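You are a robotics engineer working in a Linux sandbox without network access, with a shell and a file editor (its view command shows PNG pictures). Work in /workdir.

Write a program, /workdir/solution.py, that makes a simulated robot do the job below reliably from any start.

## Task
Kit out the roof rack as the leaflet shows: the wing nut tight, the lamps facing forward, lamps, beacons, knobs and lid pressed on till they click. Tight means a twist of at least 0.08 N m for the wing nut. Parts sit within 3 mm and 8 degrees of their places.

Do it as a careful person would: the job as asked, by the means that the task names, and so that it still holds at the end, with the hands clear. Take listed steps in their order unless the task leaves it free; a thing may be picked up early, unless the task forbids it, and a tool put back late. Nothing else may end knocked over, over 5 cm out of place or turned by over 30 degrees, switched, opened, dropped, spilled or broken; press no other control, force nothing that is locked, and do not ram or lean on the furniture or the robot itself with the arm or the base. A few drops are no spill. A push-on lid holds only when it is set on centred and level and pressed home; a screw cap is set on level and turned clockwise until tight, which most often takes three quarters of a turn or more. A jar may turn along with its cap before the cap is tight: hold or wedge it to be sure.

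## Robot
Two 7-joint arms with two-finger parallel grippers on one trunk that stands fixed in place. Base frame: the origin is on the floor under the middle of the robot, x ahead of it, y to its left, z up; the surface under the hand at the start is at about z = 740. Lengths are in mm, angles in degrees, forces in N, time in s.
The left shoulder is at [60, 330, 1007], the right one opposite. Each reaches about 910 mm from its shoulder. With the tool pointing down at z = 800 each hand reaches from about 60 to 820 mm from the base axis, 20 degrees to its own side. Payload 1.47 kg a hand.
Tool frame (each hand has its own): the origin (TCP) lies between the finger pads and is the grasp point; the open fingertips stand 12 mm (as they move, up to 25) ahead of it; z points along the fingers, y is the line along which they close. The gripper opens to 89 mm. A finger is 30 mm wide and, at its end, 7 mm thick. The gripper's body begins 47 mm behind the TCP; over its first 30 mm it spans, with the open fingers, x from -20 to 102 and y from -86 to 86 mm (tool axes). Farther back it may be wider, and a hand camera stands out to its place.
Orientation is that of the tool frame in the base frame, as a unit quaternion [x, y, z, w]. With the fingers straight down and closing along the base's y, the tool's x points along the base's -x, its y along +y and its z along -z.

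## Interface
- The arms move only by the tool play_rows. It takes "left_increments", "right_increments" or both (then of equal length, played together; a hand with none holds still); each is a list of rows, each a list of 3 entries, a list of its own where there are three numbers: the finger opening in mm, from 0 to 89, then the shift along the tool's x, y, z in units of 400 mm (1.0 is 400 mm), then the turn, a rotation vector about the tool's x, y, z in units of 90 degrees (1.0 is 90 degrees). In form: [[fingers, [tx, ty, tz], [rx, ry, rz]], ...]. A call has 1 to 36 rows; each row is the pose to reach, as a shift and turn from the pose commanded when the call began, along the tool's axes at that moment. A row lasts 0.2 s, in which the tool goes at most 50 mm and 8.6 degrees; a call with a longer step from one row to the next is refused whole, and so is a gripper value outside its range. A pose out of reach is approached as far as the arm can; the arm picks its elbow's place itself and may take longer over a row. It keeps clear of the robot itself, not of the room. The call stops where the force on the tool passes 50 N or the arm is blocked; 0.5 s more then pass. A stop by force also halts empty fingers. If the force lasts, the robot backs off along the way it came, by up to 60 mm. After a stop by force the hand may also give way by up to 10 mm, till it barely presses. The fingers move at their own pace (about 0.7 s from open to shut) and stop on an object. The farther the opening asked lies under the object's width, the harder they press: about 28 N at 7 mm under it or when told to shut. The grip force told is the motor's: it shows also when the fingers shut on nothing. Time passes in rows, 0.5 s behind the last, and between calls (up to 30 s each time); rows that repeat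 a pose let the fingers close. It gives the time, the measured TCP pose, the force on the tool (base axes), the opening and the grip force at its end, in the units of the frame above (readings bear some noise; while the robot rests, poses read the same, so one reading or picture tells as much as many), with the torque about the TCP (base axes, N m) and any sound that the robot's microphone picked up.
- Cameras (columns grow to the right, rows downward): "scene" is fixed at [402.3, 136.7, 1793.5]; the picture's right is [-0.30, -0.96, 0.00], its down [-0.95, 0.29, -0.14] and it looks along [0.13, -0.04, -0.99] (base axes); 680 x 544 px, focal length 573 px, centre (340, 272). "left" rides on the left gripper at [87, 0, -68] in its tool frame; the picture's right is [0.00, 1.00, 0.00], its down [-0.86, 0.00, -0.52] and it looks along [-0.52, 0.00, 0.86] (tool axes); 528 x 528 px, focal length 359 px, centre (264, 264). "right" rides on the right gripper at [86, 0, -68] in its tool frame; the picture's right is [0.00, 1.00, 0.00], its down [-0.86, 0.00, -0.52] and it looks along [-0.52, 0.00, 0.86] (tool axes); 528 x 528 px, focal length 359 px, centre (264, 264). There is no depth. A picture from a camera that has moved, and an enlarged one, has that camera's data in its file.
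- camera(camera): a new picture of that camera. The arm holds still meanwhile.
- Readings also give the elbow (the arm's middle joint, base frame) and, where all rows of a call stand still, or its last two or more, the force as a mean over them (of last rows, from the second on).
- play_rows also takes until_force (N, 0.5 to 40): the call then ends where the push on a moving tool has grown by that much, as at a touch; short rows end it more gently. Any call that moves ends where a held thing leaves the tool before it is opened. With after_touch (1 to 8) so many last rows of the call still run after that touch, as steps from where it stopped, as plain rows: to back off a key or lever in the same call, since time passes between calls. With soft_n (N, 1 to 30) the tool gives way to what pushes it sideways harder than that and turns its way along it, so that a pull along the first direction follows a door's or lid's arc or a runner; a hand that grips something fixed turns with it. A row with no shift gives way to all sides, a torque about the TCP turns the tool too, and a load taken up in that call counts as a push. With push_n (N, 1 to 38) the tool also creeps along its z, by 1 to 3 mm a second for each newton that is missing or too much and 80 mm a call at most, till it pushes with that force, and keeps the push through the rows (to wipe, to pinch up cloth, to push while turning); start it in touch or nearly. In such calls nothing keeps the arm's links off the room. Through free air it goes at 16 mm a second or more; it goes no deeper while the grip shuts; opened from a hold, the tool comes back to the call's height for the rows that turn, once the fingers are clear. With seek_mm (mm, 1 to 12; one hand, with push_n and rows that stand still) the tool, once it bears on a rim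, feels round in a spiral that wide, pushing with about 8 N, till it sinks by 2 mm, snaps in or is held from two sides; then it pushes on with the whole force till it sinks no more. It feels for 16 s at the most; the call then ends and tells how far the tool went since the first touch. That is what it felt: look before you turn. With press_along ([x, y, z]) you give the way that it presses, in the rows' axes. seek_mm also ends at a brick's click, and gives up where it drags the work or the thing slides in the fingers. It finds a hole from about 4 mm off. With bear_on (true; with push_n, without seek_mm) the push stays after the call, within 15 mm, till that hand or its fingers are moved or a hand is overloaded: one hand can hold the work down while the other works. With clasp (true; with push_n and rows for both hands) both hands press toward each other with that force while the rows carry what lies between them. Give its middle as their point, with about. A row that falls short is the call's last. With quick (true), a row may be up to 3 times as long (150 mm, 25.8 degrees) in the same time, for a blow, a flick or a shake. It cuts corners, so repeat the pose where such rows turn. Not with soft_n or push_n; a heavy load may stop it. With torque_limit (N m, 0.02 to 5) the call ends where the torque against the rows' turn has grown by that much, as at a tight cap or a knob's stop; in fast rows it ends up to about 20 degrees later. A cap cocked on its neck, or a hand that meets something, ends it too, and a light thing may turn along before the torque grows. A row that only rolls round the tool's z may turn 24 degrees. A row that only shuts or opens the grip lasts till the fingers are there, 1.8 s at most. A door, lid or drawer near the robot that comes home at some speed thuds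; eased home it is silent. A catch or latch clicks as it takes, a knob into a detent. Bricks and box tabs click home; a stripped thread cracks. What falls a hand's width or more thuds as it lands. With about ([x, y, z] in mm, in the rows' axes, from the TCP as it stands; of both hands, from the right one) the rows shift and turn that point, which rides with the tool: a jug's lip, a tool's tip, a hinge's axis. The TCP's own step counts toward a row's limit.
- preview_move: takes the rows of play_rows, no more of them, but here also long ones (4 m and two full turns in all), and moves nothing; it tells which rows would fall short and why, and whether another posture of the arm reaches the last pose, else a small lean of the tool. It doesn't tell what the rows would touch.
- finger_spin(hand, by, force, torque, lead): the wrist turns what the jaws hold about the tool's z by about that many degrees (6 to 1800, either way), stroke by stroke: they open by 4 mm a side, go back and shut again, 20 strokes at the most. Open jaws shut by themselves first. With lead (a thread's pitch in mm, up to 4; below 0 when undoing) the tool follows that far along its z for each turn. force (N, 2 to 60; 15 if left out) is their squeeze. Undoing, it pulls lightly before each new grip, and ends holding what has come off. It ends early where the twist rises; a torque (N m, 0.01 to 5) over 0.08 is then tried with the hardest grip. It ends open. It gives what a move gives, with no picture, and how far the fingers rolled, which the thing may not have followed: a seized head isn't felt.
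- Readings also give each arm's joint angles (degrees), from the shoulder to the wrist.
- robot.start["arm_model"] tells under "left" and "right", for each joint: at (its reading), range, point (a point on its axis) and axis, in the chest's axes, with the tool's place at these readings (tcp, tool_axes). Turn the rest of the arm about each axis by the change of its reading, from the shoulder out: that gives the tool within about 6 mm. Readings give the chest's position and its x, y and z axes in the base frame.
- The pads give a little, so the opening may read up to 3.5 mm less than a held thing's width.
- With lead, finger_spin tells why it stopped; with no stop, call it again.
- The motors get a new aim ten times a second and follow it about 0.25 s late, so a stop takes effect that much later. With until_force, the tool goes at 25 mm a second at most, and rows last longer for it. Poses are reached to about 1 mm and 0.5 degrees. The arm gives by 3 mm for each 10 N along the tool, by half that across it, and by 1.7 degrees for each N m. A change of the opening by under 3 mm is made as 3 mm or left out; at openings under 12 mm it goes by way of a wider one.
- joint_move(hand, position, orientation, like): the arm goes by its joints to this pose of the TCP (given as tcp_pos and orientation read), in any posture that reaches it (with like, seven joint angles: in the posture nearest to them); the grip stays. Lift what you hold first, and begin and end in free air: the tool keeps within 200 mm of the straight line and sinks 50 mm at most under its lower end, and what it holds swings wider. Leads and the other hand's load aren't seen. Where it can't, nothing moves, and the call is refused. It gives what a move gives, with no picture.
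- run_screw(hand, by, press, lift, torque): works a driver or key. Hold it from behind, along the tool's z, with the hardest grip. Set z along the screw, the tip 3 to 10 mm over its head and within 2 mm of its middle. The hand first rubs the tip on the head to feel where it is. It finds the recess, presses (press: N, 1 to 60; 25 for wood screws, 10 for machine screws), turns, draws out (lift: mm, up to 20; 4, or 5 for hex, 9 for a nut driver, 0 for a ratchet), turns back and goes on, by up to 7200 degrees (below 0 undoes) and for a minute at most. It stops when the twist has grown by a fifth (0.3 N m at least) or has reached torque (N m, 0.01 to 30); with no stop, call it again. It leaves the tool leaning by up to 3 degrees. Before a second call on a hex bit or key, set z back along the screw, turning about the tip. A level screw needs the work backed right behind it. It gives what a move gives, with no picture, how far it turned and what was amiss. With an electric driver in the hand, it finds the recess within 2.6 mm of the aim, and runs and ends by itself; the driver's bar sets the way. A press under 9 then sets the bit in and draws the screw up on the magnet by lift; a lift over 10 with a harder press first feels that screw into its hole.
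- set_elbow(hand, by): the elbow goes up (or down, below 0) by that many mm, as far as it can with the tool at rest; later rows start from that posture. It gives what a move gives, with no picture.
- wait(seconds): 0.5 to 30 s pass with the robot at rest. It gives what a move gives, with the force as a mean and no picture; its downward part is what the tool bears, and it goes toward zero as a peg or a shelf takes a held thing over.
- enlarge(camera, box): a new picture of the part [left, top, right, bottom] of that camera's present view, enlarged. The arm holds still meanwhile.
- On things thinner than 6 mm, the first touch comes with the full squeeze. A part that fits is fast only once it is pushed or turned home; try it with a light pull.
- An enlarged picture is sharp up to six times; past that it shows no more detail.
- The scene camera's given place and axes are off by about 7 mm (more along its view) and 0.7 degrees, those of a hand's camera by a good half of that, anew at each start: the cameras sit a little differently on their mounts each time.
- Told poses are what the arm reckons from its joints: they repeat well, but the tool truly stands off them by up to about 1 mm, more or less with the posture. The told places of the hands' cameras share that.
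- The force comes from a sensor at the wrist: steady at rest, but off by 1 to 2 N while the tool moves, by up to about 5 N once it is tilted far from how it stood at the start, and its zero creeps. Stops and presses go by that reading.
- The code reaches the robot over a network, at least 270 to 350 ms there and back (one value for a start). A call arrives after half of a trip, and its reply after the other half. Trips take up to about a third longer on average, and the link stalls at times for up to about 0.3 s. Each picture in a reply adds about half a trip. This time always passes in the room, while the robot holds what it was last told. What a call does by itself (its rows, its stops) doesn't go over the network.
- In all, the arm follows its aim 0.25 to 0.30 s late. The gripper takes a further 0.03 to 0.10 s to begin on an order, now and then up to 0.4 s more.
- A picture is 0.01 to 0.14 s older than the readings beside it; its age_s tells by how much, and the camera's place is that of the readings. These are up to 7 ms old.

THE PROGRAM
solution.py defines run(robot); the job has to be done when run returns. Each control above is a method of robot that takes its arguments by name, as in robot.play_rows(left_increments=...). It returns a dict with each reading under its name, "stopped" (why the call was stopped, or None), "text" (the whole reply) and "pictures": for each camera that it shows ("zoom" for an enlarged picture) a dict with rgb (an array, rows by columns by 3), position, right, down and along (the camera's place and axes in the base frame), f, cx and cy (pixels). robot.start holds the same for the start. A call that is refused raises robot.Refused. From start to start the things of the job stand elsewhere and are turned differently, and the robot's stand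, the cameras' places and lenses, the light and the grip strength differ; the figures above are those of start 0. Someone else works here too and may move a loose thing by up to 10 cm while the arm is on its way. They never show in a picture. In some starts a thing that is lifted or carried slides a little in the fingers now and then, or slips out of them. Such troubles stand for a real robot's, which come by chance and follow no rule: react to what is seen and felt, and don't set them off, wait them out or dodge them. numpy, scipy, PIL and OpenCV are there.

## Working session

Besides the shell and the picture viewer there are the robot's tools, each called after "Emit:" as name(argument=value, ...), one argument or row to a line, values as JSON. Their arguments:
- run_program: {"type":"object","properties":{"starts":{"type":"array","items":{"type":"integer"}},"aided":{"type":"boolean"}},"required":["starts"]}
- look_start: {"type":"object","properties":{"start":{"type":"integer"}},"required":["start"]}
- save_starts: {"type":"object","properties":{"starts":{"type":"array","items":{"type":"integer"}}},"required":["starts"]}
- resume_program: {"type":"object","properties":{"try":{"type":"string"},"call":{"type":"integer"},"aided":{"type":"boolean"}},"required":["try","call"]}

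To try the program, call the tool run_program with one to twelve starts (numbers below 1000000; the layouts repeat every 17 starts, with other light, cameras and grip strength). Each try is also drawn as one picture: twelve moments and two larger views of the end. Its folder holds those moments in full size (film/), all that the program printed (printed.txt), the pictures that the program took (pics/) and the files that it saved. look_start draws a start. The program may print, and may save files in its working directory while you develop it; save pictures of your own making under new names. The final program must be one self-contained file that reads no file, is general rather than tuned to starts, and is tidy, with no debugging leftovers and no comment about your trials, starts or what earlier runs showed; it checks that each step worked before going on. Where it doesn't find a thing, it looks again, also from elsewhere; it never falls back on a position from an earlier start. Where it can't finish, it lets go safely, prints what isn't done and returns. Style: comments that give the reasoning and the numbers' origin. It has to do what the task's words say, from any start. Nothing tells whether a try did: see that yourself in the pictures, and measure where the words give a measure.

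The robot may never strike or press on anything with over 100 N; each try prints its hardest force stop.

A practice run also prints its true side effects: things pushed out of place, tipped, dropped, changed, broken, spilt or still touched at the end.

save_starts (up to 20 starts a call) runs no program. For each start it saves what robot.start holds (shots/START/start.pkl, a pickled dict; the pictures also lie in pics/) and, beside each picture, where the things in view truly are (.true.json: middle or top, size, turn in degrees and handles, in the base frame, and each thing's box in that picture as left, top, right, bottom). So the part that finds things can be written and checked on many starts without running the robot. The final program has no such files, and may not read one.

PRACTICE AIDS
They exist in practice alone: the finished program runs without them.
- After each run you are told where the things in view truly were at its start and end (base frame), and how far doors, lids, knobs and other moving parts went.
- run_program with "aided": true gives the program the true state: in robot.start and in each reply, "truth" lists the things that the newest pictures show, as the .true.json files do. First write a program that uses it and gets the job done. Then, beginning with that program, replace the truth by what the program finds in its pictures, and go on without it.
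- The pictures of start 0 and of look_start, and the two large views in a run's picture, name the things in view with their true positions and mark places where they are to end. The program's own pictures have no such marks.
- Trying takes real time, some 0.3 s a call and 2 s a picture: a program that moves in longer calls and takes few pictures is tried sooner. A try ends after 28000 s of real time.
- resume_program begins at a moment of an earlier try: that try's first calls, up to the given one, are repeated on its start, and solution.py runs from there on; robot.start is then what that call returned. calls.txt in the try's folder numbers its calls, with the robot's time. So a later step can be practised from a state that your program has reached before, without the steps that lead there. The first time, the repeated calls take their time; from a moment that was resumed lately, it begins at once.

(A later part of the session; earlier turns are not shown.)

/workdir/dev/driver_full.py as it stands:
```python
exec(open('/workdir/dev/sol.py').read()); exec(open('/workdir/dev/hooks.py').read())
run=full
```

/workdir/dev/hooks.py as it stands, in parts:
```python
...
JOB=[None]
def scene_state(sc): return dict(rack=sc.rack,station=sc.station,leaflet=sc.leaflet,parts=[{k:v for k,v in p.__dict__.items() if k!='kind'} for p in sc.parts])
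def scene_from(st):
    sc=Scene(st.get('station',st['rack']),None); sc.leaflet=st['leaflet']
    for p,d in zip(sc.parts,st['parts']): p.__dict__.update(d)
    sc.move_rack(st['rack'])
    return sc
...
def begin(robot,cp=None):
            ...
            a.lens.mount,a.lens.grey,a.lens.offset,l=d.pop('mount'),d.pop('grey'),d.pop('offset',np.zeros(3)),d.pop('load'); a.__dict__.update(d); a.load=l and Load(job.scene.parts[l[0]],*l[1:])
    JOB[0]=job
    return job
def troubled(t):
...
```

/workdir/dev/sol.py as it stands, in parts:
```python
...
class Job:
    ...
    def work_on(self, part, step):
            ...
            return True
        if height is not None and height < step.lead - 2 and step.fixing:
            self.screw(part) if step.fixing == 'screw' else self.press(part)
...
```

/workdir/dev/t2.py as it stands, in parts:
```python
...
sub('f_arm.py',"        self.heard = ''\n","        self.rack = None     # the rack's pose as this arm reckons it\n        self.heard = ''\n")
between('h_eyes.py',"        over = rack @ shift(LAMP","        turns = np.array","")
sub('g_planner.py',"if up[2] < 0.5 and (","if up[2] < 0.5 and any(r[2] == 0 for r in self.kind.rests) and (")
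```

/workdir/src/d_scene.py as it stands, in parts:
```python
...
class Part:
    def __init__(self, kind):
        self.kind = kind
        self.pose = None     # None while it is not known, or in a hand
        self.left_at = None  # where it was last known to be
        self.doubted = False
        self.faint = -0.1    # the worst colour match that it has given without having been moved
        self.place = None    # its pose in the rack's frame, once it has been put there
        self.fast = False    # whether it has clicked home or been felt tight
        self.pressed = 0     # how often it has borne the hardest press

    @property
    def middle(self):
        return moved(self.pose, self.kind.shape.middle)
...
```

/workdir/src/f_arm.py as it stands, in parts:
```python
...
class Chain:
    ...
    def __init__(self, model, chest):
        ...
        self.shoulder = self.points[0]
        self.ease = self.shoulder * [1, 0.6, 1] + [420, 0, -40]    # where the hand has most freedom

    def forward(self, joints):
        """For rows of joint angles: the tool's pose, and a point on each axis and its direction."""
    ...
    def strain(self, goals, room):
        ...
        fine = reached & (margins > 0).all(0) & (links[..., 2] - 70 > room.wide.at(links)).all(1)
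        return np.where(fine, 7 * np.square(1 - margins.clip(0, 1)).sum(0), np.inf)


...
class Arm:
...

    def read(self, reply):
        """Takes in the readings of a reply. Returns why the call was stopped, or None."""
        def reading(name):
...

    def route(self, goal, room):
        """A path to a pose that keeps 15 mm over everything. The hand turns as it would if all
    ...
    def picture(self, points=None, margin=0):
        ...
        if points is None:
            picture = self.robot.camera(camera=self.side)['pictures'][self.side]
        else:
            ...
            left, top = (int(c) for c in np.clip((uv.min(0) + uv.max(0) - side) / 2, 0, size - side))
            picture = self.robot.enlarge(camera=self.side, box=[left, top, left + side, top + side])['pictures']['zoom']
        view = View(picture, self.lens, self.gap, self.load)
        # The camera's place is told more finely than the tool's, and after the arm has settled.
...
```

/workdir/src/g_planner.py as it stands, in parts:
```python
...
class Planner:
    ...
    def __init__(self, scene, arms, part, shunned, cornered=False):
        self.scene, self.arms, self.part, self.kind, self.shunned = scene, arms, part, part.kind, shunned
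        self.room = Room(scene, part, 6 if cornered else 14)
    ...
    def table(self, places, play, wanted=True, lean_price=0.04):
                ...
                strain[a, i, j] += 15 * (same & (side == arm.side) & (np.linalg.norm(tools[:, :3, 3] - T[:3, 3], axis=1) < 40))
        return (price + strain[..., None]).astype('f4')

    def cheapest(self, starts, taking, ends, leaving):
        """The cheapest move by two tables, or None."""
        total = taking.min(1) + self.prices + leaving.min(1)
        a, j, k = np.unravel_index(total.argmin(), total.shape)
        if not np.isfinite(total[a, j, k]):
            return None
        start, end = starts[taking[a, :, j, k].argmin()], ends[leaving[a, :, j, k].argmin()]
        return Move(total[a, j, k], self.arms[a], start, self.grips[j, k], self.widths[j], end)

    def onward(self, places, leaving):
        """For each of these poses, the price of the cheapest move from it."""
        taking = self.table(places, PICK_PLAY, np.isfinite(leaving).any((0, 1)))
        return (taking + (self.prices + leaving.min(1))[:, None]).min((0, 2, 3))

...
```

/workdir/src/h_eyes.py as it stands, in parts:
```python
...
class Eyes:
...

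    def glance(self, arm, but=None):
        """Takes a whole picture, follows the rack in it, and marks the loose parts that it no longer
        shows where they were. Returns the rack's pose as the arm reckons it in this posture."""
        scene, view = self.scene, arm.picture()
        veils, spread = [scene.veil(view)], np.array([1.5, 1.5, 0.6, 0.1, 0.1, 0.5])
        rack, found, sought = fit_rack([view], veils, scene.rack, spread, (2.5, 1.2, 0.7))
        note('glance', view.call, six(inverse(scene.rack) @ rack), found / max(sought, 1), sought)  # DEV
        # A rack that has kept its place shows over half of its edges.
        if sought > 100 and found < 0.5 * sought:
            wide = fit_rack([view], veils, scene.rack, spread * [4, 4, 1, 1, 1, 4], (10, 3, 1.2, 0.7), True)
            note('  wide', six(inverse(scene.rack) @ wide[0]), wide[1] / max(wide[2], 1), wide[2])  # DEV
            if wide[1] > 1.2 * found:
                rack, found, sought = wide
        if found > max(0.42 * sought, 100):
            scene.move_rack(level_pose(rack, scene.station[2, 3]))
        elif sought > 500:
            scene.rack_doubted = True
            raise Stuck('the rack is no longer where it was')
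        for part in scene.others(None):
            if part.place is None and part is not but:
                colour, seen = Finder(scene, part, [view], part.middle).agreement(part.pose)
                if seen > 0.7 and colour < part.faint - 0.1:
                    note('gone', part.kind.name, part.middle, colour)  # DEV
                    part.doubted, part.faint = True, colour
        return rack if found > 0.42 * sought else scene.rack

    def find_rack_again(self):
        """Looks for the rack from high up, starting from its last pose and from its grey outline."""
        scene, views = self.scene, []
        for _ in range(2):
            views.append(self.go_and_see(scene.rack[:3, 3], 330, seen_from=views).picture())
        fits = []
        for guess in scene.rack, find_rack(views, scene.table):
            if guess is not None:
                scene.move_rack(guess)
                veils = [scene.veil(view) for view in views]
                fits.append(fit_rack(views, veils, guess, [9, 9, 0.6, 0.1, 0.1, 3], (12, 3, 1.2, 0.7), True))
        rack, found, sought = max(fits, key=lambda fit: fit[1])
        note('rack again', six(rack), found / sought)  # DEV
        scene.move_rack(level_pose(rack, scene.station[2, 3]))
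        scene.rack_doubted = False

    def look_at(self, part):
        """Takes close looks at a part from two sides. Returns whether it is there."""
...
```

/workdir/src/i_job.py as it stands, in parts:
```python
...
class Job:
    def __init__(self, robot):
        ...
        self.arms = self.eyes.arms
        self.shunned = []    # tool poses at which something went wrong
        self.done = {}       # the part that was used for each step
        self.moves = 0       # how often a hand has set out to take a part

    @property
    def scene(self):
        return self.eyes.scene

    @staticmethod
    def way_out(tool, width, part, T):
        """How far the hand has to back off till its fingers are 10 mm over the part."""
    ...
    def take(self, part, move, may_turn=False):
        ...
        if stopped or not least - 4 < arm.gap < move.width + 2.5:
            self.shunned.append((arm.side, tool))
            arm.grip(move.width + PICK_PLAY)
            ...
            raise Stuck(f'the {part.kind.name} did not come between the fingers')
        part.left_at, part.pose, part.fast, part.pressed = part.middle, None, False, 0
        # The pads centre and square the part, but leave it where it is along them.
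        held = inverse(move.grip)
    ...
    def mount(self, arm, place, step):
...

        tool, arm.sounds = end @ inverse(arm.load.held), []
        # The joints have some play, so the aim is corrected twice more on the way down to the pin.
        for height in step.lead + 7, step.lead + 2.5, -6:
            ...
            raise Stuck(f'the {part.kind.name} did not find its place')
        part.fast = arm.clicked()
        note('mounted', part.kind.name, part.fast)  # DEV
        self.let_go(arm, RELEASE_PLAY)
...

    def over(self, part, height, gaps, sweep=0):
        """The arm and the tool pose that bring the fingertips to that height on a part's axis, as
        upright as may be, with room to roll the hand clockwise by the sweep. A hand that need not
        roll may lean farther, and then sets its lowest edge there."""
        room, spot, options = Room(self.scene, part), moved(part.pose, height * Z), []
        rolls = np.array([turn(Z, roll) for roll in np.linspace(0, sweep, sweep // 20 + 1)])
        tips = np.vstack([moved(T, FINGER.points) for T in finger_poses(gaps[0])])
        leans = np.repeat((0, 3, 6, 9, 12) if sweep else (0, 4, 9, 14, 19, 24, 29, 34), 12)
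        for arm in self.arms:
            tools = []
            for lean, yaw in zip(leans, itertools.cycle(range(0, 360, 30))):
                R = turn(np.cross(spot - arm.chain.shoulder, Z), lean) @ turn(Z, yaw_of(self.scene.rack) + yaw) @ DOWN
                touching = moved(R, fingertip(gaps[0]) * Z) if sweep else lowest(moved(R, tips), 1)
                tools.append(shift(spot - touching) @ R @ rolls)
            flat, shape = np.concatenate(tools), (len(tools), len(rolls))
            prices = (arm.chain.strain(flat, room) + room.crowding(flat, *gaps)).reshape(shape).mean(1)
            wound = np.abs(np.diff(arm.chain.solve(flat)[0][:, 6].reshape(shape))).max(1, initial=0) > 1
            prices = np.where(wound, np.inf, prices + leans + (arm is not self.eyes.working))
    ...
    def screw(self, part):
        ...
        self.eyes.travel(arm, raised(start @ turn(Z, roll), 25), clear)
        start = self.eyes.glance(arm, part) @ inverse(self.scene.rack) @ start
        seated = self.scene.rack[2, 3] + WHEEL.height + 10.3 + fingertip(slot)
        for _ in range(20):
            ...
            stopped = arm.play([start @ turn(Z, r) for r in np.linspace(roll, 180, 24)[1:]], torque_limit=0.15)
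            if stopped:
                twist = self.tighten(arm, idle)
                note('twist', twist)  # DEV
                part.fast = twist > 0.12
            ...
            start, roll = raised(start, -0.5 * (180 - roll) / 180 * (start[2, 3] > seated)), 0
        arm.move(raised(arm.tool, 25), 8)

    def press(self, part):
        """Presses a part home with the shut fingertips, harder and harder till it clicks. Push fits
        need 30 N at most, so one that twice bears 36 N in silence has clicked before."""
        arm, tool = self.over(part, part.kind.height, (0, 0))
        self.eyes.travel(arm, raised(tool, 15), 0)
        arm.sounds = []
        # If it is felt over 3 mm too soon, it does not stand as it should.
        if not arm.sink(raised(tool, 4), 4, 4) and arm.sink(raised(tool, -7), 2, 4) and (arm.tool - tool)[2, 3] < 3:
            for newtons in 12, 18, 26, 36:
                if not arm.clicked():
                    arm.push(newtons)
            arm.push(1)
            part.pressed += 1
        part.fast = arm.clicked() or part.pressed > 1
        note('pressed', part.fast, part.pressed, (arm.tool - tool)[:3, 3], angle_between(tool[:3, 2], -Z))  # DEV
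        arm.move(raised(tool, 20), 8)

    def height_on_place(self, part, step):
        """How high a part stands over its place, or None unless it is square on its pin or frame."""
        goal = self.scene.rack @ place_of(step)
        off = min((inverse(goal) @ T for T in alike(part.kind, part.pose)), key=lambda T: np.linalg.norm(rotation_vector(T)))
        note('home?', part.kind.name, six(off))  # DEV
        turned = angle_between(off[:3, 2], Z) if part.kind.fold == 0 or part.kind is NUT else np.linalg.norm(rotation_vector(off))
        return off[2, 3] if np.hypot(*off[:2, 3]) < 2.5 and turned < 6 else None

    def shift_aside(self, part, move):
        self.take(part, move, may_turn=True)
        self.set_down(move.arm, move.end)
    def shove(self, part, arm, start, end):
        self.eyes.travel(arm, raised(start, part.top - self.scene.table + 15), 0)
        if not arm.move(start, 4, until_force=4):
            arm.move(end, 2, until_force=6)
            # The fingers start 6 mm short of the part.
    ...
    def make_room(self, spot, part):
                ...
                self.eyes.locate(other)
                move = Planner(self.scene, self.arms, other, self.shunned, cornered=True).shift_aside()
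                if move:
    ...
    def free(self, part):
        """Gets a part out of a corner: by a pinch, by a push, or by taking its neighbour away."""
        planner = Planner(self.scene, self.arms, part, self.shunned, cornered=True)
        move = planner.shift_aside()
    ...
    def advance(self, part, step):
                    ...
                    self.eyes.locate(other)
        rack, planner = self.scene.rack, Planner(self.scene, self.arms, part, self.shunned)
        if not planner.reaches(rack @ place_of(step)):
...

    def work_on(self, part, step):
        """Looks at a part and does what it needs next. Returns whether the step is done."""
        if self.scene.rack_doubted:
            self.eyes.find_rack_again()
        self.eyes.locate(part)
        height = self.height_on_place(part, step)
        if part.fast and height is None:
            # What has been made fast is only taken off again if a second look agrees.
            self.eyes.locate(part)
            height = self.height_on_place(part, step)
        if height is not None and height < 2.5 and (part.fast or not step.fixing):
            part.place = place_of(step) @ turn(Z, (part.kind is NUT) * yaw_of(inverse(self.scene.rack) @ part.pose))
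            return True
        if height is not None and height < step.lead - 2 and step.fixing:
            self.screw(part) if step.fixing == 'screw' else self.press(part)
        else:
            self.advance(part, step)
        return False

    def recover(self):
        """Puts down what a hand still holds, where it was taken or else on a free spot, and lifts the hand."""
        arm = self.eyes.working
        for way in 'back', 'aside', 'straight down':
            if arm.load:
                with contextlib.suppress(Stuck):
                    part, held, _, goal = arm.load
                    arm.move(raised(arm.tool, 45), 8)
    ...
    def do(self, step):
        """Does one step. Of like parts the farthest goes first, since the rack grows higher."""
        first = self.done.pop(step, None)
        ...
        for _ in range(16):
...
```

Emit:
resume_program(
  try="028_start123",
  call=399,
  aided=true,
)

```text
start 123: the program ran to its end; ended at 938 s after 23 calls; force stops 0; side effects: none; picture: runs/030_start123/film.png
truly, at the start (base frame, mm): model jerry can middle [500.0, -205.0, 772.0], turned -153.0 degrees; model jerry can middle [853.0, -76.0, 757.0], turned 157.0 degrees; model jerry can middle [731.0, -147.0, 772.0], turned 78.0 degrees; model cooler middle [482.0, 39.0, 760.0], turned 156.0 degrees; model gas bottle middle [693.0, -304.0, 772.0], turned -166.0 degrees; model fire extinguisher middle [877.0, -286.0, 763.0], turned 62.0 degrees; spare wheel middle [767.0, 284.0, 762.0], turned 16.0 degrees; sand ladder middle [597.0, 245.0, 762.0], turned -90.0 degrees; sand ladder middle [597.0, 183.0, 762.0], turned -90.0 degrees; cooler lid middle [595.0, -272.0, 755.0], turned -157.0 degrees; wing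 nut middle [829.0, 192.0, 749.0], turned -85.0 degrees; ladder knob middle [525.0, 293.0, 746.0], turned -65.0 degrees; ladder knob middle [744.0, 90.0, 755.0], turned 109.0 degrees; beacon middle [850.0, 19.0, 748.0], turned -100.0 degrees; beacon middle [509.0, -154.0, 757.0], turned -54.0 degrees; spot lamp middle [622.0, -364.0, 748.0], turned 123.0 degrees
truly, at the end (base frame, mm): model jerry can middle [853.0, -76.0, 757.0], turned 157.0 degrees; model jerry can middle [731.0, -147.0, 772.0], turned 78.0 degrees; model cooler middle [482.0, 39.0, 760.0], turned 156.0 degrees; model gas bottle middle [693.0, -304.0, 772.0], turned -166.0 degrees; model fire extinguisher middle [877.0, -286.0, 763.0], turned 62.0 degrees; spare wheel middle [721.0, -2.0, 784.0], turned -89.0 degrees; sand ladder middle [717.0, -80.0, 786.0], turned 90.0 degrees; sand ladder middle [717.0, -80.0, 780.0], turned -90.0 degrees; cooler lid middle [595.0, -272.0, 755.0], turned -157.0 degrees; wing nut middle [721.0, -2.0, 807.0], turned 0.0 degrees; ladder knob middle [753.0, -81.0, 796.0], turned -130.0 degrees; ladder knob middle [681.0, -81.0, 796.0], turned 97.0 degrees; beacon middle [850.0, 19.0, 748.0], turned -100.0 degrees; spot lamp middle [622.0, -364.0, 748.0], turned 123.0 degrees; spot lamp middle [700.0, -199.0, 757.0], turned 86.0 degrees; spot lamp middle [481.0, -78.0, 748.0], turned -156.0 degrees
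before [755.4 -80.2 834.7] [ 0.1 -0.4 -0.1] [{'centre': [752.0, -81.0, 797.0], 'tilt': 0, 'yaw': -130.0}] ['snap']
{'name': 'ladder knob', 'centre': [752.0, -81.0, 797.0], 'size': [14.0, 14.0, 12.0], 'yaw': -130.0, 'tilt': 0, 'foot_top_z': [791.0, 803.0]}
over [755.8 -83.5 842.3] [ 0.4 -0.6 -0.1] [{'centre': [752.0, -81.0, 797.0], 'tilt': 0, 'yaw': -130.0}] ['snap']
touch [756.3 -82.9 827. ] [ 0.  -0.4  0.8] [{'centre': [753.0, -81.0, 797.0], 'tilt': 2, 'yaw': -130.0}] ['snap']
4 [755.9 -83.1 826.8] [ 1.  -0.6  4.1] [{'centre': [752.0, -81.0, 797.0], 'tilt': 1, 'yaw': -130.0}] ['snap']
6 [756.1 -83.  826.6] [ 0.2 -1.1  5.9] [{'centre': [753.0, -80.0, 797.0], 'tilt': 1, 'yaw': -130.0}] ['snap']
8 [756.1 -82.9 826.6] [-0.6 -1.1  8.3] [{'centre': [753.0, -80.0, 797.0], 'tilt': 2, 'yaw': -130.0}] ['snap']
10 [756.1 -83.  826.2] [ 0.1 -0.6 10. ] [{'centre': [753.0, -80.0, 797.0], 'tilt': 3, 'yaw': -130.0}] ['snap']
12 [756.1 -82.9 826. ] [ 0.7 -0.5 11.4] [{'centre': [753.0, -81.0, 796.0], 'tilt': 4, 'yaw': -130.0}] ['snap']
15 [756.5 -82.8 825. ] [-0.4 -1.  14.4] [{'centre': [753.0, -80.0, 795.0], 'tilt': 5, 'yaw': -130.0}] ['snap', 'snap']
18 [756.3 -82.4 824.8] [-1.  -0.6 17.8] [{'centre': [753.0, -80.0, 795.0], 'tilt': 4, 'yaw': -131.0}] ['snap', 'snap']
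after [755.8 -82.8 846.1] [ 0.5 -0.6 -0.6] [{'centre': [753.0, -81.0, 796.0], 'tilt': 0, 'yaw': -130.0}] ['snap', 'snap']
```

```bash
cd /workdir && for r in runs/023_* runs/028_*; do awk '/=== STEP/{s=$NF} /heard/{h=$0; sub(/.* F \[/,"",h); sub(/\].*/,"",h); n=split(h,a," "); print s,int(a[n]/3)*3}' $r/log.txt; done | sort | uniq -c; sed -n 1,58p src/b_models.py; cat dev/ed.py; grep -n "shunned\|\.pressed\|\.fast\|sounds\|clicked" src/*.py dev/*.py | cut -c1-110 | grep -v "^dev/sol\|^dev/final\|^src/i_job"
```

```text
      3 beacon 0
     12 beacon 15
      1 beacon 3
      1 knob 12
     14 knob 15
      2 lamp 12
     19 lamp 15
      6 lamp 18
      1 lamp 9
      4 lid 15
      4 lid 9


# ---------------------------------------------------------------------------------------------
# The hand, in the tool frame. Sizes are measured from pictures of it.
# ---------------------------------------------------------------------------------------------

def fingertip(gap):
    """How far the fingertips stand ahead of the TCP: they swing on links 55 mm long."""
    return -29.9 + np.sqrt(55 ** 2 - (gap / 2 - 9) ** 2)


def finger_poses(gap):
    return [shift(0, side * gap / 2, fingertip(gap)) @ turn(Z, 90 - 90 * side) for side in (1, -1)]


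def slab(width, top, tip, radius, ys):
    return np.vstack([rounded(width, tip - top, radius, y, (0, (top + tip) / 2))[:, [0, 2, 1]] for y in ys])


# Pad, plate and rib of one finger, from the middle of the pad's lower edge.
FINGER = Shape([slab(29.2, -38, -1.3, 2.7, (0.1, 2.1)), slab(31.8, -42, 0, 4, (2.1, 7)),
                slab(15.6, -45, -8.8, 4.6, (7, 14))], spacing=1)
FINGER.drop(FINGER.points[:, 2] < -30)

# The hand camera as the robot tells it: picture's right, down and along, and its place.
MOUNT = shift(86.5, 0, -68) @ turn(Y, -31.16) @ turn(Z, 90)


def jaw_pieces(gap):
    """Both fingers and the links that carry them, as plain blocks."""
    half, tip = gap / 2, fingertip(gap)
    pivots = [(20, -76), (35, -91), (half + 11, tip - 46), (half + 26, tip - 61)]
    links = np.array([(x, y + 8 * np.cos(a), z + 8 * np.sin(a)) for x in (-19, 19) for y, z in pivots
                      for a in np.arange(8) * np.pi / 4])
    jaw = [box((-15, 15), (half, half + 7), (tip - 42, tip)),
           box((-8, 8), (half + 7, half + 14), (tip - 45, tip - 8)), links]
    return jaw + [piece * [1, -1, 1] for piece in jaw]


# The gripper's body and flange, the box on its back, the camera and its bracket.
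BODY_PIECES = [np.vstack([box((-22, 22), (-52, 52), [-47]), box((-38, 38), (-53, 53), (-150, -185))]),
               box((-57, -30), (-18, 18), (-119, -82)),
               moved(shift(92, 0, -83) @ turn(Y, -31), box((-14, 14), (-14, 14), (-14, 14))),
               box((30, 100), (-14, 14), (-125, -90))]


# ---------------------------------------------------------------------------------------------
# The rack and what stands fixed round it, measured from pictures. The rack's frame lies in the
# middle of its deck: x from the lamp bar to the beacon posts, y to the left of that.
# ---------------------------------------------------------------------------------------------

TABLE, BOARD, BAR = -30, -21, 13


def pin(at, radius, foot, top):
    return lathe([(radius, foot), (radius, top - 0.7), (radius - 0.7, top)], at, 16)


def sub(f,a,b,n=1):
    s=open('/workdir/src/'+f).read(); assert a in s,(f,a); open('/workdir/src/'+f,'w').write(s.replace(a,b) if n==0 else s.replace(a,b,n))
def between(f,a,b,new):
    s=open('/workdir/src/'+f).read(); i=s.index(a); j=s.index(b,i) if b else len(s); open('/workdir/src/'+f,'w').write(s[:i]+new+s[j:])
src/d_scene.py:16:        self.fast = False    # whether it has clicked home or been felt tight
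src/d_scene.py:17:        self.pressed = 0     # how often it has borne the hardest press
src/f_arm.py:180:        self.sounds = []
src/f_arm.py:194:        self.sounds += re.findall('heard: (.*)', reply['text'])
src/f_arm.py:241:    def clicked(self):
src/f_arm.py:242:        return any('snap' in sound or 'click' in sound for sound in self.sounds)
src/g_planner.py:75:    def __init__(self, scene, arms, part, shunned, cornered=False):
src/g_planner.py:76:        self.scene, self.arms, self.part, self.kind, self.shunned = scene, arms, part, par
src/g_planner.py:96:            for side, T in self.shunned:
```

```bash
cd /workdir && cp -r src /tmp/src_before_029 && cat > /tmp/e1.py <<'E'
import sys; sys.path.insert(0,'/workdir/dev')
from ed import *
# --- scene
between('d_scene.py',"        self.pose = None     # None while","    @property\n    def middle",'''        self.pose = None      # None while it is not known, or in a hand
        self.left_at = None   # where it was last known to be
        self.doubted = False  # whether a passing look has missed it
        self.faint = -0.1     # the worst colour match that it has given without having been moved
        self.step = None      # the step for which it has been set on the rack
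        self.place = None     # its pose in the rack's frame, once that step is done
        self.fast = False     # whether it has clicked home or been felt tight
        self.in_vain = False  # whether it has been pressed or turned to no effect

''')
# --- arm
sub('f_arm.py',"""    # where the hand has most freedom
""","""    # where the hand has most freedom
        self.shunned = []                                          # tool poses at which something went wrong
""")
sub('f_arm.py',"""        return np.where(fine, 7 * np.square(1 - margins.clip(0, 1)).sum(0), np.inf)
""","""        price = 7 * np.square(1 - margins.clip(0, 1)).sum(0)
        # What has failed is not tried the same way again while there is a fair alternative.
        for T in self.shunned:
            off = inverse(T) @ goals
            price += 15 * ((np.linalg.norm(off[:, :3, 3], axis=1) < 60) & (np.linalg.norm(rotation_vector(off), axis=1) < 9))
        return np.where(fine, price, np.inf)
""")
sub('f_arm.py',"        self.sounds = []\n","        self.clicked = False\n")
sub('f_arm.py',"        self.sounds += re.findall('heard: (.*)', reply['text'])\n","        self.listen(reply)\n")
sub('f_arm.py',"""    def read(self, reply):
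""","""    def listen(self, reply):
        self.clicked |= bool(re.search('heard: .*(snap|click)', reply['text']))
        return reply

    def read(self, reply):
""")
between('f_arm.py',"    def clicked(self):","    def route(","")
sub('f_arm.py',"""        if stopped:
            raise Stuck(f'the {self.side} arm did not""","""        if stopped:
            self.chain.shunned.append(goal)
            raise Stuck(f'the {self.side} arm did not""")
sub('f_arm.py',"picture = self.robot.camera(camera=self.side)['pictures'][self.side]","picture = self.listen(self.robot.camera(camera=self.side))['pictures'][self.side]")
sub('f_arm.py',"""            picture = self.robot.enlarge(camera=self.side, box=[left, top, left + side, top + side])['pictures']['zoom']
""","""            reply = self.robot.enlarge(camera=self.side, box=[left, top, left + side, top + side])
            picture = self.listen(reply)['pictures']['zoom']
""")
# --- planner
sub('g_planner.py',"part, shunned, cornered=False):","part, cornered=False):")
sub('g_planner.py',"self.kind, self.shunned = scene, arms, part, part.kind, shunned","self.kind = scene, arms, part, part.kind")
between('g_planner.py',"            for side, T in self.shunned:","        return (price + strain","")
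between('g_planner.py',"    def cheapest(","    def onward(",'''    def cheapest(self, starts, taking, ends, leaving):
        """The cheapest move by two tables, or None. The tables judge the reach only once for all
        places on the pad, so it is checked anew for the best moves, and for 50 mm over them."""
        total = taking.min(1) + self.prices + leaving.min(1)
        best = np.argsort(total, axis=None)[:min(np.isfinite(total).sum(), 400)]
        for a, j, k in zip(*np.unravel_index(best, total.shape)):
            start, end = starts[taking[a, :, j, k].argmin()], ends[leaving[a, :, j, k].argmin()]
            tools = np.array([start, end]) @ self.grips[j, k]
            if self.arms[a].chain.solve(np.concatenate([tools, raised(tools, 50)]))[1].all():
                return Move(total[a, j, k], self.arms[a], start, self.grips[j, k], self.widths[j], end)
        return None

''')
# --- eyes
between('h_eyes.py',"    def glance(","    def look_at(",'''    def glance(self, arm, but=None):
        """Takes a whole picture and marks what it no longer shows in its place. Returns the rack's
        pose as the arm reckons it in this posture. That holds only for the piece in view: the rails
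        have edges 3 mm apart, and one corner of the rack says little about the others."""
        scene, view = self.scene, arm.picture()
        veils, spread = [scene.veil(view)], np.array([1.2, 1.2, 0.6, 0.1, 0.1, 0.3])
        rack, found, sought = fit_rack([view], veils, scene.rack, spread, (1.8, 1.2, 0.7))
        note('glance', view.call, six(inverse(scene.rack) @ rack), found / max(sought, 1), sought)  # DEV
        # A rack that has kept its place shows about half of its edges or more.
        if sought > 100 and found < 0.48 * sought:
            wide = fit_rack([view], veils, scene.rack, spread * [5, 5, 1, 1, 1, 6], (10, 3, 1.2, 0.7), True)
            note('  wide', six(inverse(scene.rack) @ wide[0]), wide[1] / max(wide[2], 1), wide[2])  # DEV
            if wide[1] > 1.25 * found:
                (rack, found, sought), scene.rack_doubted = wide, True
        if sought > 500 and found < 0.4 * sought:
            scene.rack_doubted = True
            raise Stuck('the rack is no longer where it was')
        for part in scene.others(None):
            if part.place is None and part is not but:
                colour, seen = Finder(scene, part, [view], part.middle).agreement(part.pose)
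                if seen > 0.7 and colour < part.faint - 0.1:
                    note('gone', part.kind.name, part.middle, colour)  # DEV
                    part.doubted, part.faint = True, colour
        return rack if found > 0.4 * sought else scene.rack

    def look_at_rack(self):
        """Fits the whole rack in two pictures from high up, starting from its last pose and from
        its grey outline. Returns the pictures."""
        scene, last, views = self.scene, self.scene.rack, []
        for _ in range(2):
            views.append(self.go_and_see(last[:3, 3], 330, seen_from=views).picture(moved(last, DECK), 30))
        fits = []
        for guess, reach in (last, 2), (last, 12), (find_rack(views, scene.table), 12):
            if guess is not None:
                scene.move_rack(guess)
                veils = [scene.veil(view) for view in views]
                fits.append(fit_rack(views, veils, guess, [9, 9, 0.6, 0.1, 0.1, 3], (reach, 2.5, 1.2, 0.7), reach > 2))
        rack, found, sought = max(fits, key=lambda fit: fit[1])
        note('rack again', six(inverse(last) @ rack), [round(fit[1] / fit[2], 2) for fit in fits], sought)  # DEV
        scene.move_rack(level_pose(rack, scene.station[2, 3]))
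        scene.rack_doubted = False
        return views

''')
# --- job
sub('i_job.py',"        self.shunned = []    # tool poses at which something went wrong\n","")
sub('i_job.py',"""    @staticmethod
    def way_out(""","""    def clicked(self):
        return any(arm.clicked for arm in self.arms)

    def forget_clicks(self):
        for arm in self.arms:
            arm.clicked = False

    @staticmethod
    def way_out(""")
sub('i_job.py',"self.shunned.append((arm.side, tool))","arm.chain.shunned.append(tool)")
sub('i_job.py',"        part.left_at, part.pose, part.fast, part.pressed = part.middle, None, False, 0\n","""        part.left_at, part.pose, part.step, part.fast, part.in_vain = part.middle, None, None, False, False
        self.forget_clicks()
""")
sub('i_job.py',"        tool, arm.sounds = end @ inverse(arm.load.held), []\n","        tool, self.scene.rack_doubted = end @ inverse(arm.load.held), True\n")
sub('i_job.py',"        part.fast = arm.clicked()\n","        part.step, part.fast = step, self.clicked()\n")
between('i_job.py',"    def over(","            flat, shape =",'''    def over(self, part, height, gaps, sweep=0):
        """The arm and the tool pose that bring the fingertips to that height on a part's axis, as
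        upright as may be, with room to roll the hand clockwise by the sweep. A hand that need not
        roll may lean farther. It then sets the long edge of a finger level across the axis,
        because a part that is pressed off its middle cocks and does not click."""
        room, spot, options = Room(self.scene, part), moved(part.pose, height * Z), []
        rolls = np.array([turn(Z, roll) for roll in np.linspace(0, sweep, sweep // 20 + 1)])
        tips = np.vstack([moved(T, FINGER.points) for T in finger_poses(gaps[0])])
        leans = np.repeat((0, 3, 6, 9, 12) if sweep else (0, 4, 9, 14, 19, 24, 29, 34), 12)
        for arm in self.arms:
            tools, away = [], np.cross(spot - arm.chain.shoulder, Z)
            for lean, yaw in zip(leans, itertools.cycle(range(0, 360, 30))):
                R = turn(Z, yaw_of(self.scene.rack) + yaw) @ DOWN
                R = turn(away if sweep else R[:3, 0] * np.copysign(1, R[:3, 0] @ away), lean) @ R
                touching = moved(R, fingertip(gaps[0]) * Z) if sweep else lowest(moved(R, tips), 0.1)
                tools.append(shift(spot - touching) @ R @ rolls)
''')
sub('i_job.py',"        start = self.eyes.glance(arm, part) @ inverse(self.scene.rack) @ start\n","        self.scene.rack_doubted = True\n")
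sub('i_job.py',"""        arm.move(raised(arm.tool, 25), 8)

    def press(""","""        part.in_vain = not stopped
        arm.move(raised(arm.tool, 25), 8)

    def press(""")
between('i_job.py',"    def press(","    def shift_aside(",'''    def press(self, part):
        """Presses a part home with the shut fingertips, harder and harder till it clicks. Push fits
        need 30 N at most; one that is silent at that has gone on askew and must come off again."""
        arm, tool = self.over(part, part.kind.height, (0, 0))
        self.eyes.travel(arm, raised(tool, 15), 0)
        self.scene.rack_doubted = True
        # If it is felt over 3 mm too soon, it does not stand as it should.
        if not arm.sink(raised(tool, 4), 4, 4) and arm.sink(raised(tool, -7), 2, 4) and (arm.tool - tool)[2, 3] < 3:
            for newtons in 12, 18, 24, 31:
                if not self.clicked():
                    arm.push(newtons)
            arm.push(1)
        part.fast = part.fast or self.clicked()
        part.in_vain = not part.fast
        note('pressed', part.fast, 1, (arm.tool - tool)[:3, 3], angle_between(tool[:3, 2], -Z))  # DEV
        arm.move(raised(tool, 20), 8)

    def misfit(self, part, step):
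        """How far a part is off its place: sideways, in height, and by what angle."""
        goal = self.scene.rack @ place_of(step)
        off = min(inverse(goal) @ alike(part.kind, part.pose), key=lambda T: np.linalg.norm(rotation_vector(T)))
        note('home?', part.kind.name, six(off))  # DEV
        free_to_turn = part.kind.fold == 0 or part.kind is NUT
        angle = angle_between(off[:3, 2], Z) if free_to_turn else np.linalg.norm(rotation_vector(off))
        return np.hypot(*off[:2, 3]), off[2, 3], angle

''')
sub('i_job.py',"""        if not arm.move(start, 4, until_force=4):
""","""        self.scene.rack_doubted = True
        if not arm.move(start, 4, until_force=4):
""")
for a in ("other, self.shunned, cornered","part, self.shunned, cornered","part, self.shunned)"): sub('i_job.py',a,a.replace(', self.shunned',''),0)
between('i_job.py',"    def work_on(","    def recover(",'''    def work_on(self, part, step):
        """Looks at a part and does what it needs next. Returns whether the step is done."""
        if self.scene.rack_doubted:
            self.eyes.look_at_rack()
        self.eyes.locate(part)
        aside, height, angle = self.misfit(part, step)
        # Pins and frames have under 1 mm of play, and are over 4 mm high. So a part that is this
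        # low and near is on its pin or in its frame; the rest of the margin is for the cameras.
        square = aside < 4 and angle < 7
        if square and height < 2.5 and (part.fast or not step.fixing):
            part.step = step
            part.place = place_of(step) @ turn(Z, (part.kind is NUT) * yaw_of(inverse(self.scene.rack) @ part.pose))
            return True
        if square and height < step.lead - 1.2 and step.fixing and not part.in_vain:
            self.screw(part) if step.fixing == 'screw' else self.press(part)
        elif part.fast and aside < 12:
            # Pulling at it would lift the rack, so it is only looked at again.
            raise Stuck(f'the {part.kind.name} is fast, but does not sit as it should')
        else:
            self.advance(part, step)
        return False

''')
sub('i_job.py',"""        arm = self.eyes.working
        for way in""","""        arm, self.scene.rack_doubted = self.eyes.working, True
        for way in""")
sub('i_job.py',"part, held, _, goal = arm.load","part, _, _, goal = arm.load")
between('i_job.py',"        first = self.done.pop(step, None)","            part = loose[0]",'''        self.done.pop(step, None)
        self.forget_clicks()
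        loose = sorted((part for part in self.scene.parts if part.kind is step.kind and part.step in (None, step)),
                       key=lambda part: (part.step is None, 0 if part.pose is None else -part.middle[0]))
        cornered, troubles = [], 0
        for _ in range(24):
''')
sub('i_job.py',"if troubles > 5:","if troubles > 7:")
between('i_job.py',"        views, doubtful = [], []","        for step, part in self.done.items():","        views, doubtful = self.eyes.look_at_rack(), []\n")
E
python /tmp/e1.py && grep -n "def raised" -A6 src/a_geometry.py; grep -n "def rotation_vector" -A4 src/a_geometry.py;  grep -n "def inverse" -A6 src/a_geometry.py; grep -n "find_rack_again\|height_on_place" src/*.py dev/*.py | grep -v "dev/sol\|dev/final"; cat dev/summ.py
```

```text
82:def raised(T, height):
83-    return shift(0, 0, height) @ T
84-
85-
86-def about(point, T):
87-    return shift(point) @ T @ shift(-np.asarray(point))
88-
57:def rotation_vector(T):
58-    return Rotation.from_matrix(T[..., :3, :3]).as_rotvec(degrees=True)
59-
60-
61-def angle_between(a, b):
49:def inverse(T):
50-    return pose(T[:3, :3].T, -T[:3, :3].T @ T[:3, 3])
51-
52-
53-def moved(T, points):
54-    return points @ T[:3, :3].T + T[:3, 3]
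55-
import sys,re,glob
for run in sorted(sum([glob.glob('/workdir/runs/'+a+'*') for a in sys.argv[1:]],[])):
    try: L=open(run+'/log.txt').read().split('\n')
    except FileNotFoundError: continue
    out=[]; cur=None; seen=set()
    for l in L:
        m=re.match(r'#(\d+) t(\d+) \S+ (.*)',l)
        if not m: continue
        c,t,r=int(m[1]),int(m[2]),m[3].strip()
        if r.startswith('=== STEP'): cur=[r.split()[2]+r.split()[-1][:3]+':']; out.append(cur); continue
        if cur is None: cur=['pre:']; out.append(cur)
        nums=[float(x) for x in re.findall(r'-?\d+\.?\d*',r)]
        if r.startswith('move'): cur.append('M' if ' True ' in r else 'm'); cur.append(str(round(float(re.search(r'(left|right) (\S+)',r)[2]))) if float(re.search(r'(left|right) (\S+)',r)[2])>45 else '')
        elif r.startswith('high') and c not in seen: seen.add(c); cur.append(f'({nums[2]:.0f})')
        elif r.startswith('pressed'): cur.append('P' if 'True' in r else f'p#{c}')
        elif r.startswith('mounted') and 'True' in r: cur.append('C')
        elif r.startswith('TROUBLE'): cur.append(f'<#{c} {r[8:48]}>')
        elif r.startswith(('cornered','UNWIND','gone','free','rack again')): cur.append(f'<#{c} {r[:14].strip()}>')
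        elif r.startswith('twist') and not m[3].startswith(' '): cur.append(f'T{nums[0]}')
        elif r.startswith('look') and 'none' in r: cur.append(f'?{c}')
        elif r.startswith('=== END'): cur.append(f' END{nums[0]:.0f} t{t}')
    print(run.split('/')[-1],' '.join(''.join(o) for o in out))
```

```bash
cd /workdir && export OMP_NUM_THREADS=1 OPENBLAS_NUM_THREADS=1 && cat > /tmp/e2.py <<'E'
import sys; sys.path.insert(0,'/workdir/dev')
from ed import *
sub('i_job.py',"height < step.lead - 1.2 and","height < step.lead - 2 and")
sub('h_eyes.py',"""            scene.rack_doubted = True
            raise Stuck('the rack is no longer""","""            arm.chain.shunned.append(arm.tool)
            raise Stuck('the rack is no longer""")
s=open('/workdir/dev/summ.py').read()
s=s.replace("'free','rack again'))","'free','wide'))").replace("        elif r.startswith('twist')","        elif r.startswith('rack again'): cur.append(f'<#{c} rack {nums[0]:.1f} {nums[1]:.1f} {nums[5]:.1f}>' if max(abs(nums[0]),abs(nums[1]),2*abs(nums[5]))>1.5 else '')\n        elif r.startswith('twist')")
open('/workdir/dev/summ.py','w').write(s)
s=open('/workdir/dev/hooks.py').read()
s=s.replace("    JOB[0]=job\n","        for k,p in job.done.items(): p.step=k\n    JOB[0]=job\n").replace("{k:v for k,v in p.__dict__.items() if k!='kind'}","{k:(STEPS.index(v) if k=='step' and v else v) for k,v in p.__dict__.items() if k!='kind'}")
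s=s.replace("p.__dict__.update(d)\n","p.__dict__.update(d); p.step=None if p.step is None else STEPS[p.step]\n")
open('/workdir/dev/hooks.py','w').write(s)
E
python /tmp/e2.py; ./build.sh; cd dev; cat > /tmp/t3.py <<'E'
import sys; sys.path.insert(0,'/workdir/dev')
from rt import *
import time
job=job_of('028_start123','906'); sc=job.scene
for part in sc.parts:
    if part.kind is LAMP:
        t=time.time()
        try:
            mv,last=Planner(sc,job.arms,part).plan(sc.rack@place_of(STEPS[15])); print(part.middle,mv.arm.side,mv.price,mv.width,six(mv.start@mv.grip),six(mv.end@mv.grip),time.time()-t)
        except Stuck as e: print(part.middle,e,time.time()-t)
for k in 4,5,6,7,9:
    p=job.done[STEPS[k]]; arm,tool=job.over(p,p.kind.height,(0,0)); print(p.kind.name,arm.side,six(tool),angle_between(tool[:3,2],-Z),moved(inverse(tool),moved(p.pose,p.kind.height*Z)))
E
python /tmp/t3.py; cd ..; cat > solution.py <<'E'
exec(open('/workdir/dev/sol.py').read()); exec(open('/workdir/dev/hooks.py').read())
def run(robot):
    now=robot.start
    job=begin(robot,'/workdir/runs/028_start123/cp_392.pkl'); CALLS[0]=399
    arm=job.arms[1]; part,held=arm.load[:2]; arm.load=None; arm.opening=19; arm.read(now)
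    grip=arm.tool.copy(); grip[:3,3]=[756.1,-80.3,820.5]; part.pose=level_pose(grip@held); part.step=STEPS[5]
    job.press(part); print('fast',part.fast)
    steps(job,[5,6])
E
```

```text
[480.51 -77.14 747.67] no hand can take the lamp as it lies 11.95270824432373
[ 699.95 -198.82  756.54] right 31.539004493843425 21.5 [ 704.93 -199.17  777.61 -179.89    6.25   -0.  ] [ 514.7   123.27  777.37  -46.59 -173.87   -0.  ] 12.778088092803955
[ 642.68 -155.39  756.09] right 17.029460906982422 21.5 [ 650.04 -169.82  777.58  -67.35 -109.95  -35.06] [500.42 131.52 780.5   37.72 140.78 -11.89] 1.952667236328125
[ 621.27 -363.33  747.37] right 36.10850464213978 32.0 [ 631.07 -370.25  770.14  156.16  -72.21   -1.25] [ 618.94 -239.53  781.6   104.09 -104.09   37.89] 12.45969295501709
knob right [678.38 -79.77 824.76 155.06  91.41  -0.  ] 0.0 [-0.    0.   24.35]
knob right [753.   -76.89 825.55  86.2  152.48  12.  ] 8.999999999999984 [ 0.   -6.96 24.35]
beacon left [777.98  41.6  829.63 144.4   85.12  10.45] 14.0 [ 0.   -7.   24.35]
beacon right [780.43 -93.48 829.63  84.72 149.85  18.4 ] 14.0 [ 0.   -7.   24.35]
lid right [627.69  13.32 826.96 -91.41 155.06   0.  ] 0.0 [ 0.    0.   24.35]
```

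Emit:
resume_program(
  try="028_start123",
  call=399,
  aided=true,
)

```text
start 123: the program ran to its end; ended at 1299 s after 160 calls; force stops 0; side effects: none; picture: runs/031_start123/film.png
truly, at the start (base frame, mm): model jerry can middle [500.0, -205.0, 772.0], turned -153.0 degrees; model jerry can middle [853.0, -76.0, 757.0], turned 157.0 degrees; model jerry can middle [731.0, -147.0, 772.0], turned 78.0 degrees; model cooler middle [482.0, 39.0, 760.0], turned 156.0 degrees; model gas bottle middle [693.0, -304.0, 772.0], turned -166.0 degrees; model fire extinguisher middle [877.0, -286.0, 763.0], turned 62.0 degrees; spare wheel middle [767.0, 284.0, 762.0], turned 16.0 degrees; sand ladder middle [597.0, 245.0, 762.0], turned -90.0 degrees; sand ladder middle [597.0, 183.0, 762.0], turned -90.0 degrees; cooler lid middle [595.0, -272.0, 755.0], turned -157.0 degrees; wing nut middle [829.0, 192.0, 749.0], turned -85.0 degrees; ladder knob middle [525.0, 293.0, 746.0], turned -65.0 degrees; ladder knob middle [744.0, 90.0, 755.0], turned 109.0 degrees; beacon middle [850.0, 19.0, 748.0], turned -100.0 degrees; beacon middle [509.0, -154.0, 757.0], turned -54.0 degrees; spot lamp middle [622.0, -364.0, 748.0], turned 123.0 degrees
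truly, at the end (base frame, mm): model jerry can middle [500.0, -205.0, 772.0], turned -153.0 degrees; model jerry can middle [853.0, -76.0, 757.0], turned 157.0 degrees; model jerry can middle [731.0, -147.0, 772.0], turned 78.0 degrees; model cooler middle [482.0, 39.0, 760.0], turned 156.0 degrees; model gas bottle middle [693.0, -304.0, 772.0], turned -166.0 degrees; model fire extinguisher middle [877.0, -286.0, 763.0], turned 62.0 degrees; spare wheel middle [721.0, -1.0, 784.0], turned -89.0 degrees; sand ladder middle [716.0, -80.0, 786.0], turned 90.0 degrees; sand ladder middle [717.0, -80.0, 780.0], turned -90.0 degrees; cooler lid middle [595.0, -272.0, 755.0], turned -157.0 degrees; wing nut middle [721.0, -2.0, 807.0], turned 0.0 degrees; ladder knob middle [753.0, -81.0, 796.0], turned -130.0 degrees; ladder knob middle [681.0, -81.0, 796.0], turned 97.0 degrees; beacon middle [781.0, 39.0, 794.0], turned -15.0 degrees; beacon middle [567.0, 69.0, 757.0], turned -110.0 degrees; spot lamp middle [622.0, -364.0, 748.0], turned 123.0 degrees
fast True
Trouble with the beacon: the beacon slipped out of the fingers.
Trouble with the beacon: the beacon slipped out of the fingers.
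```

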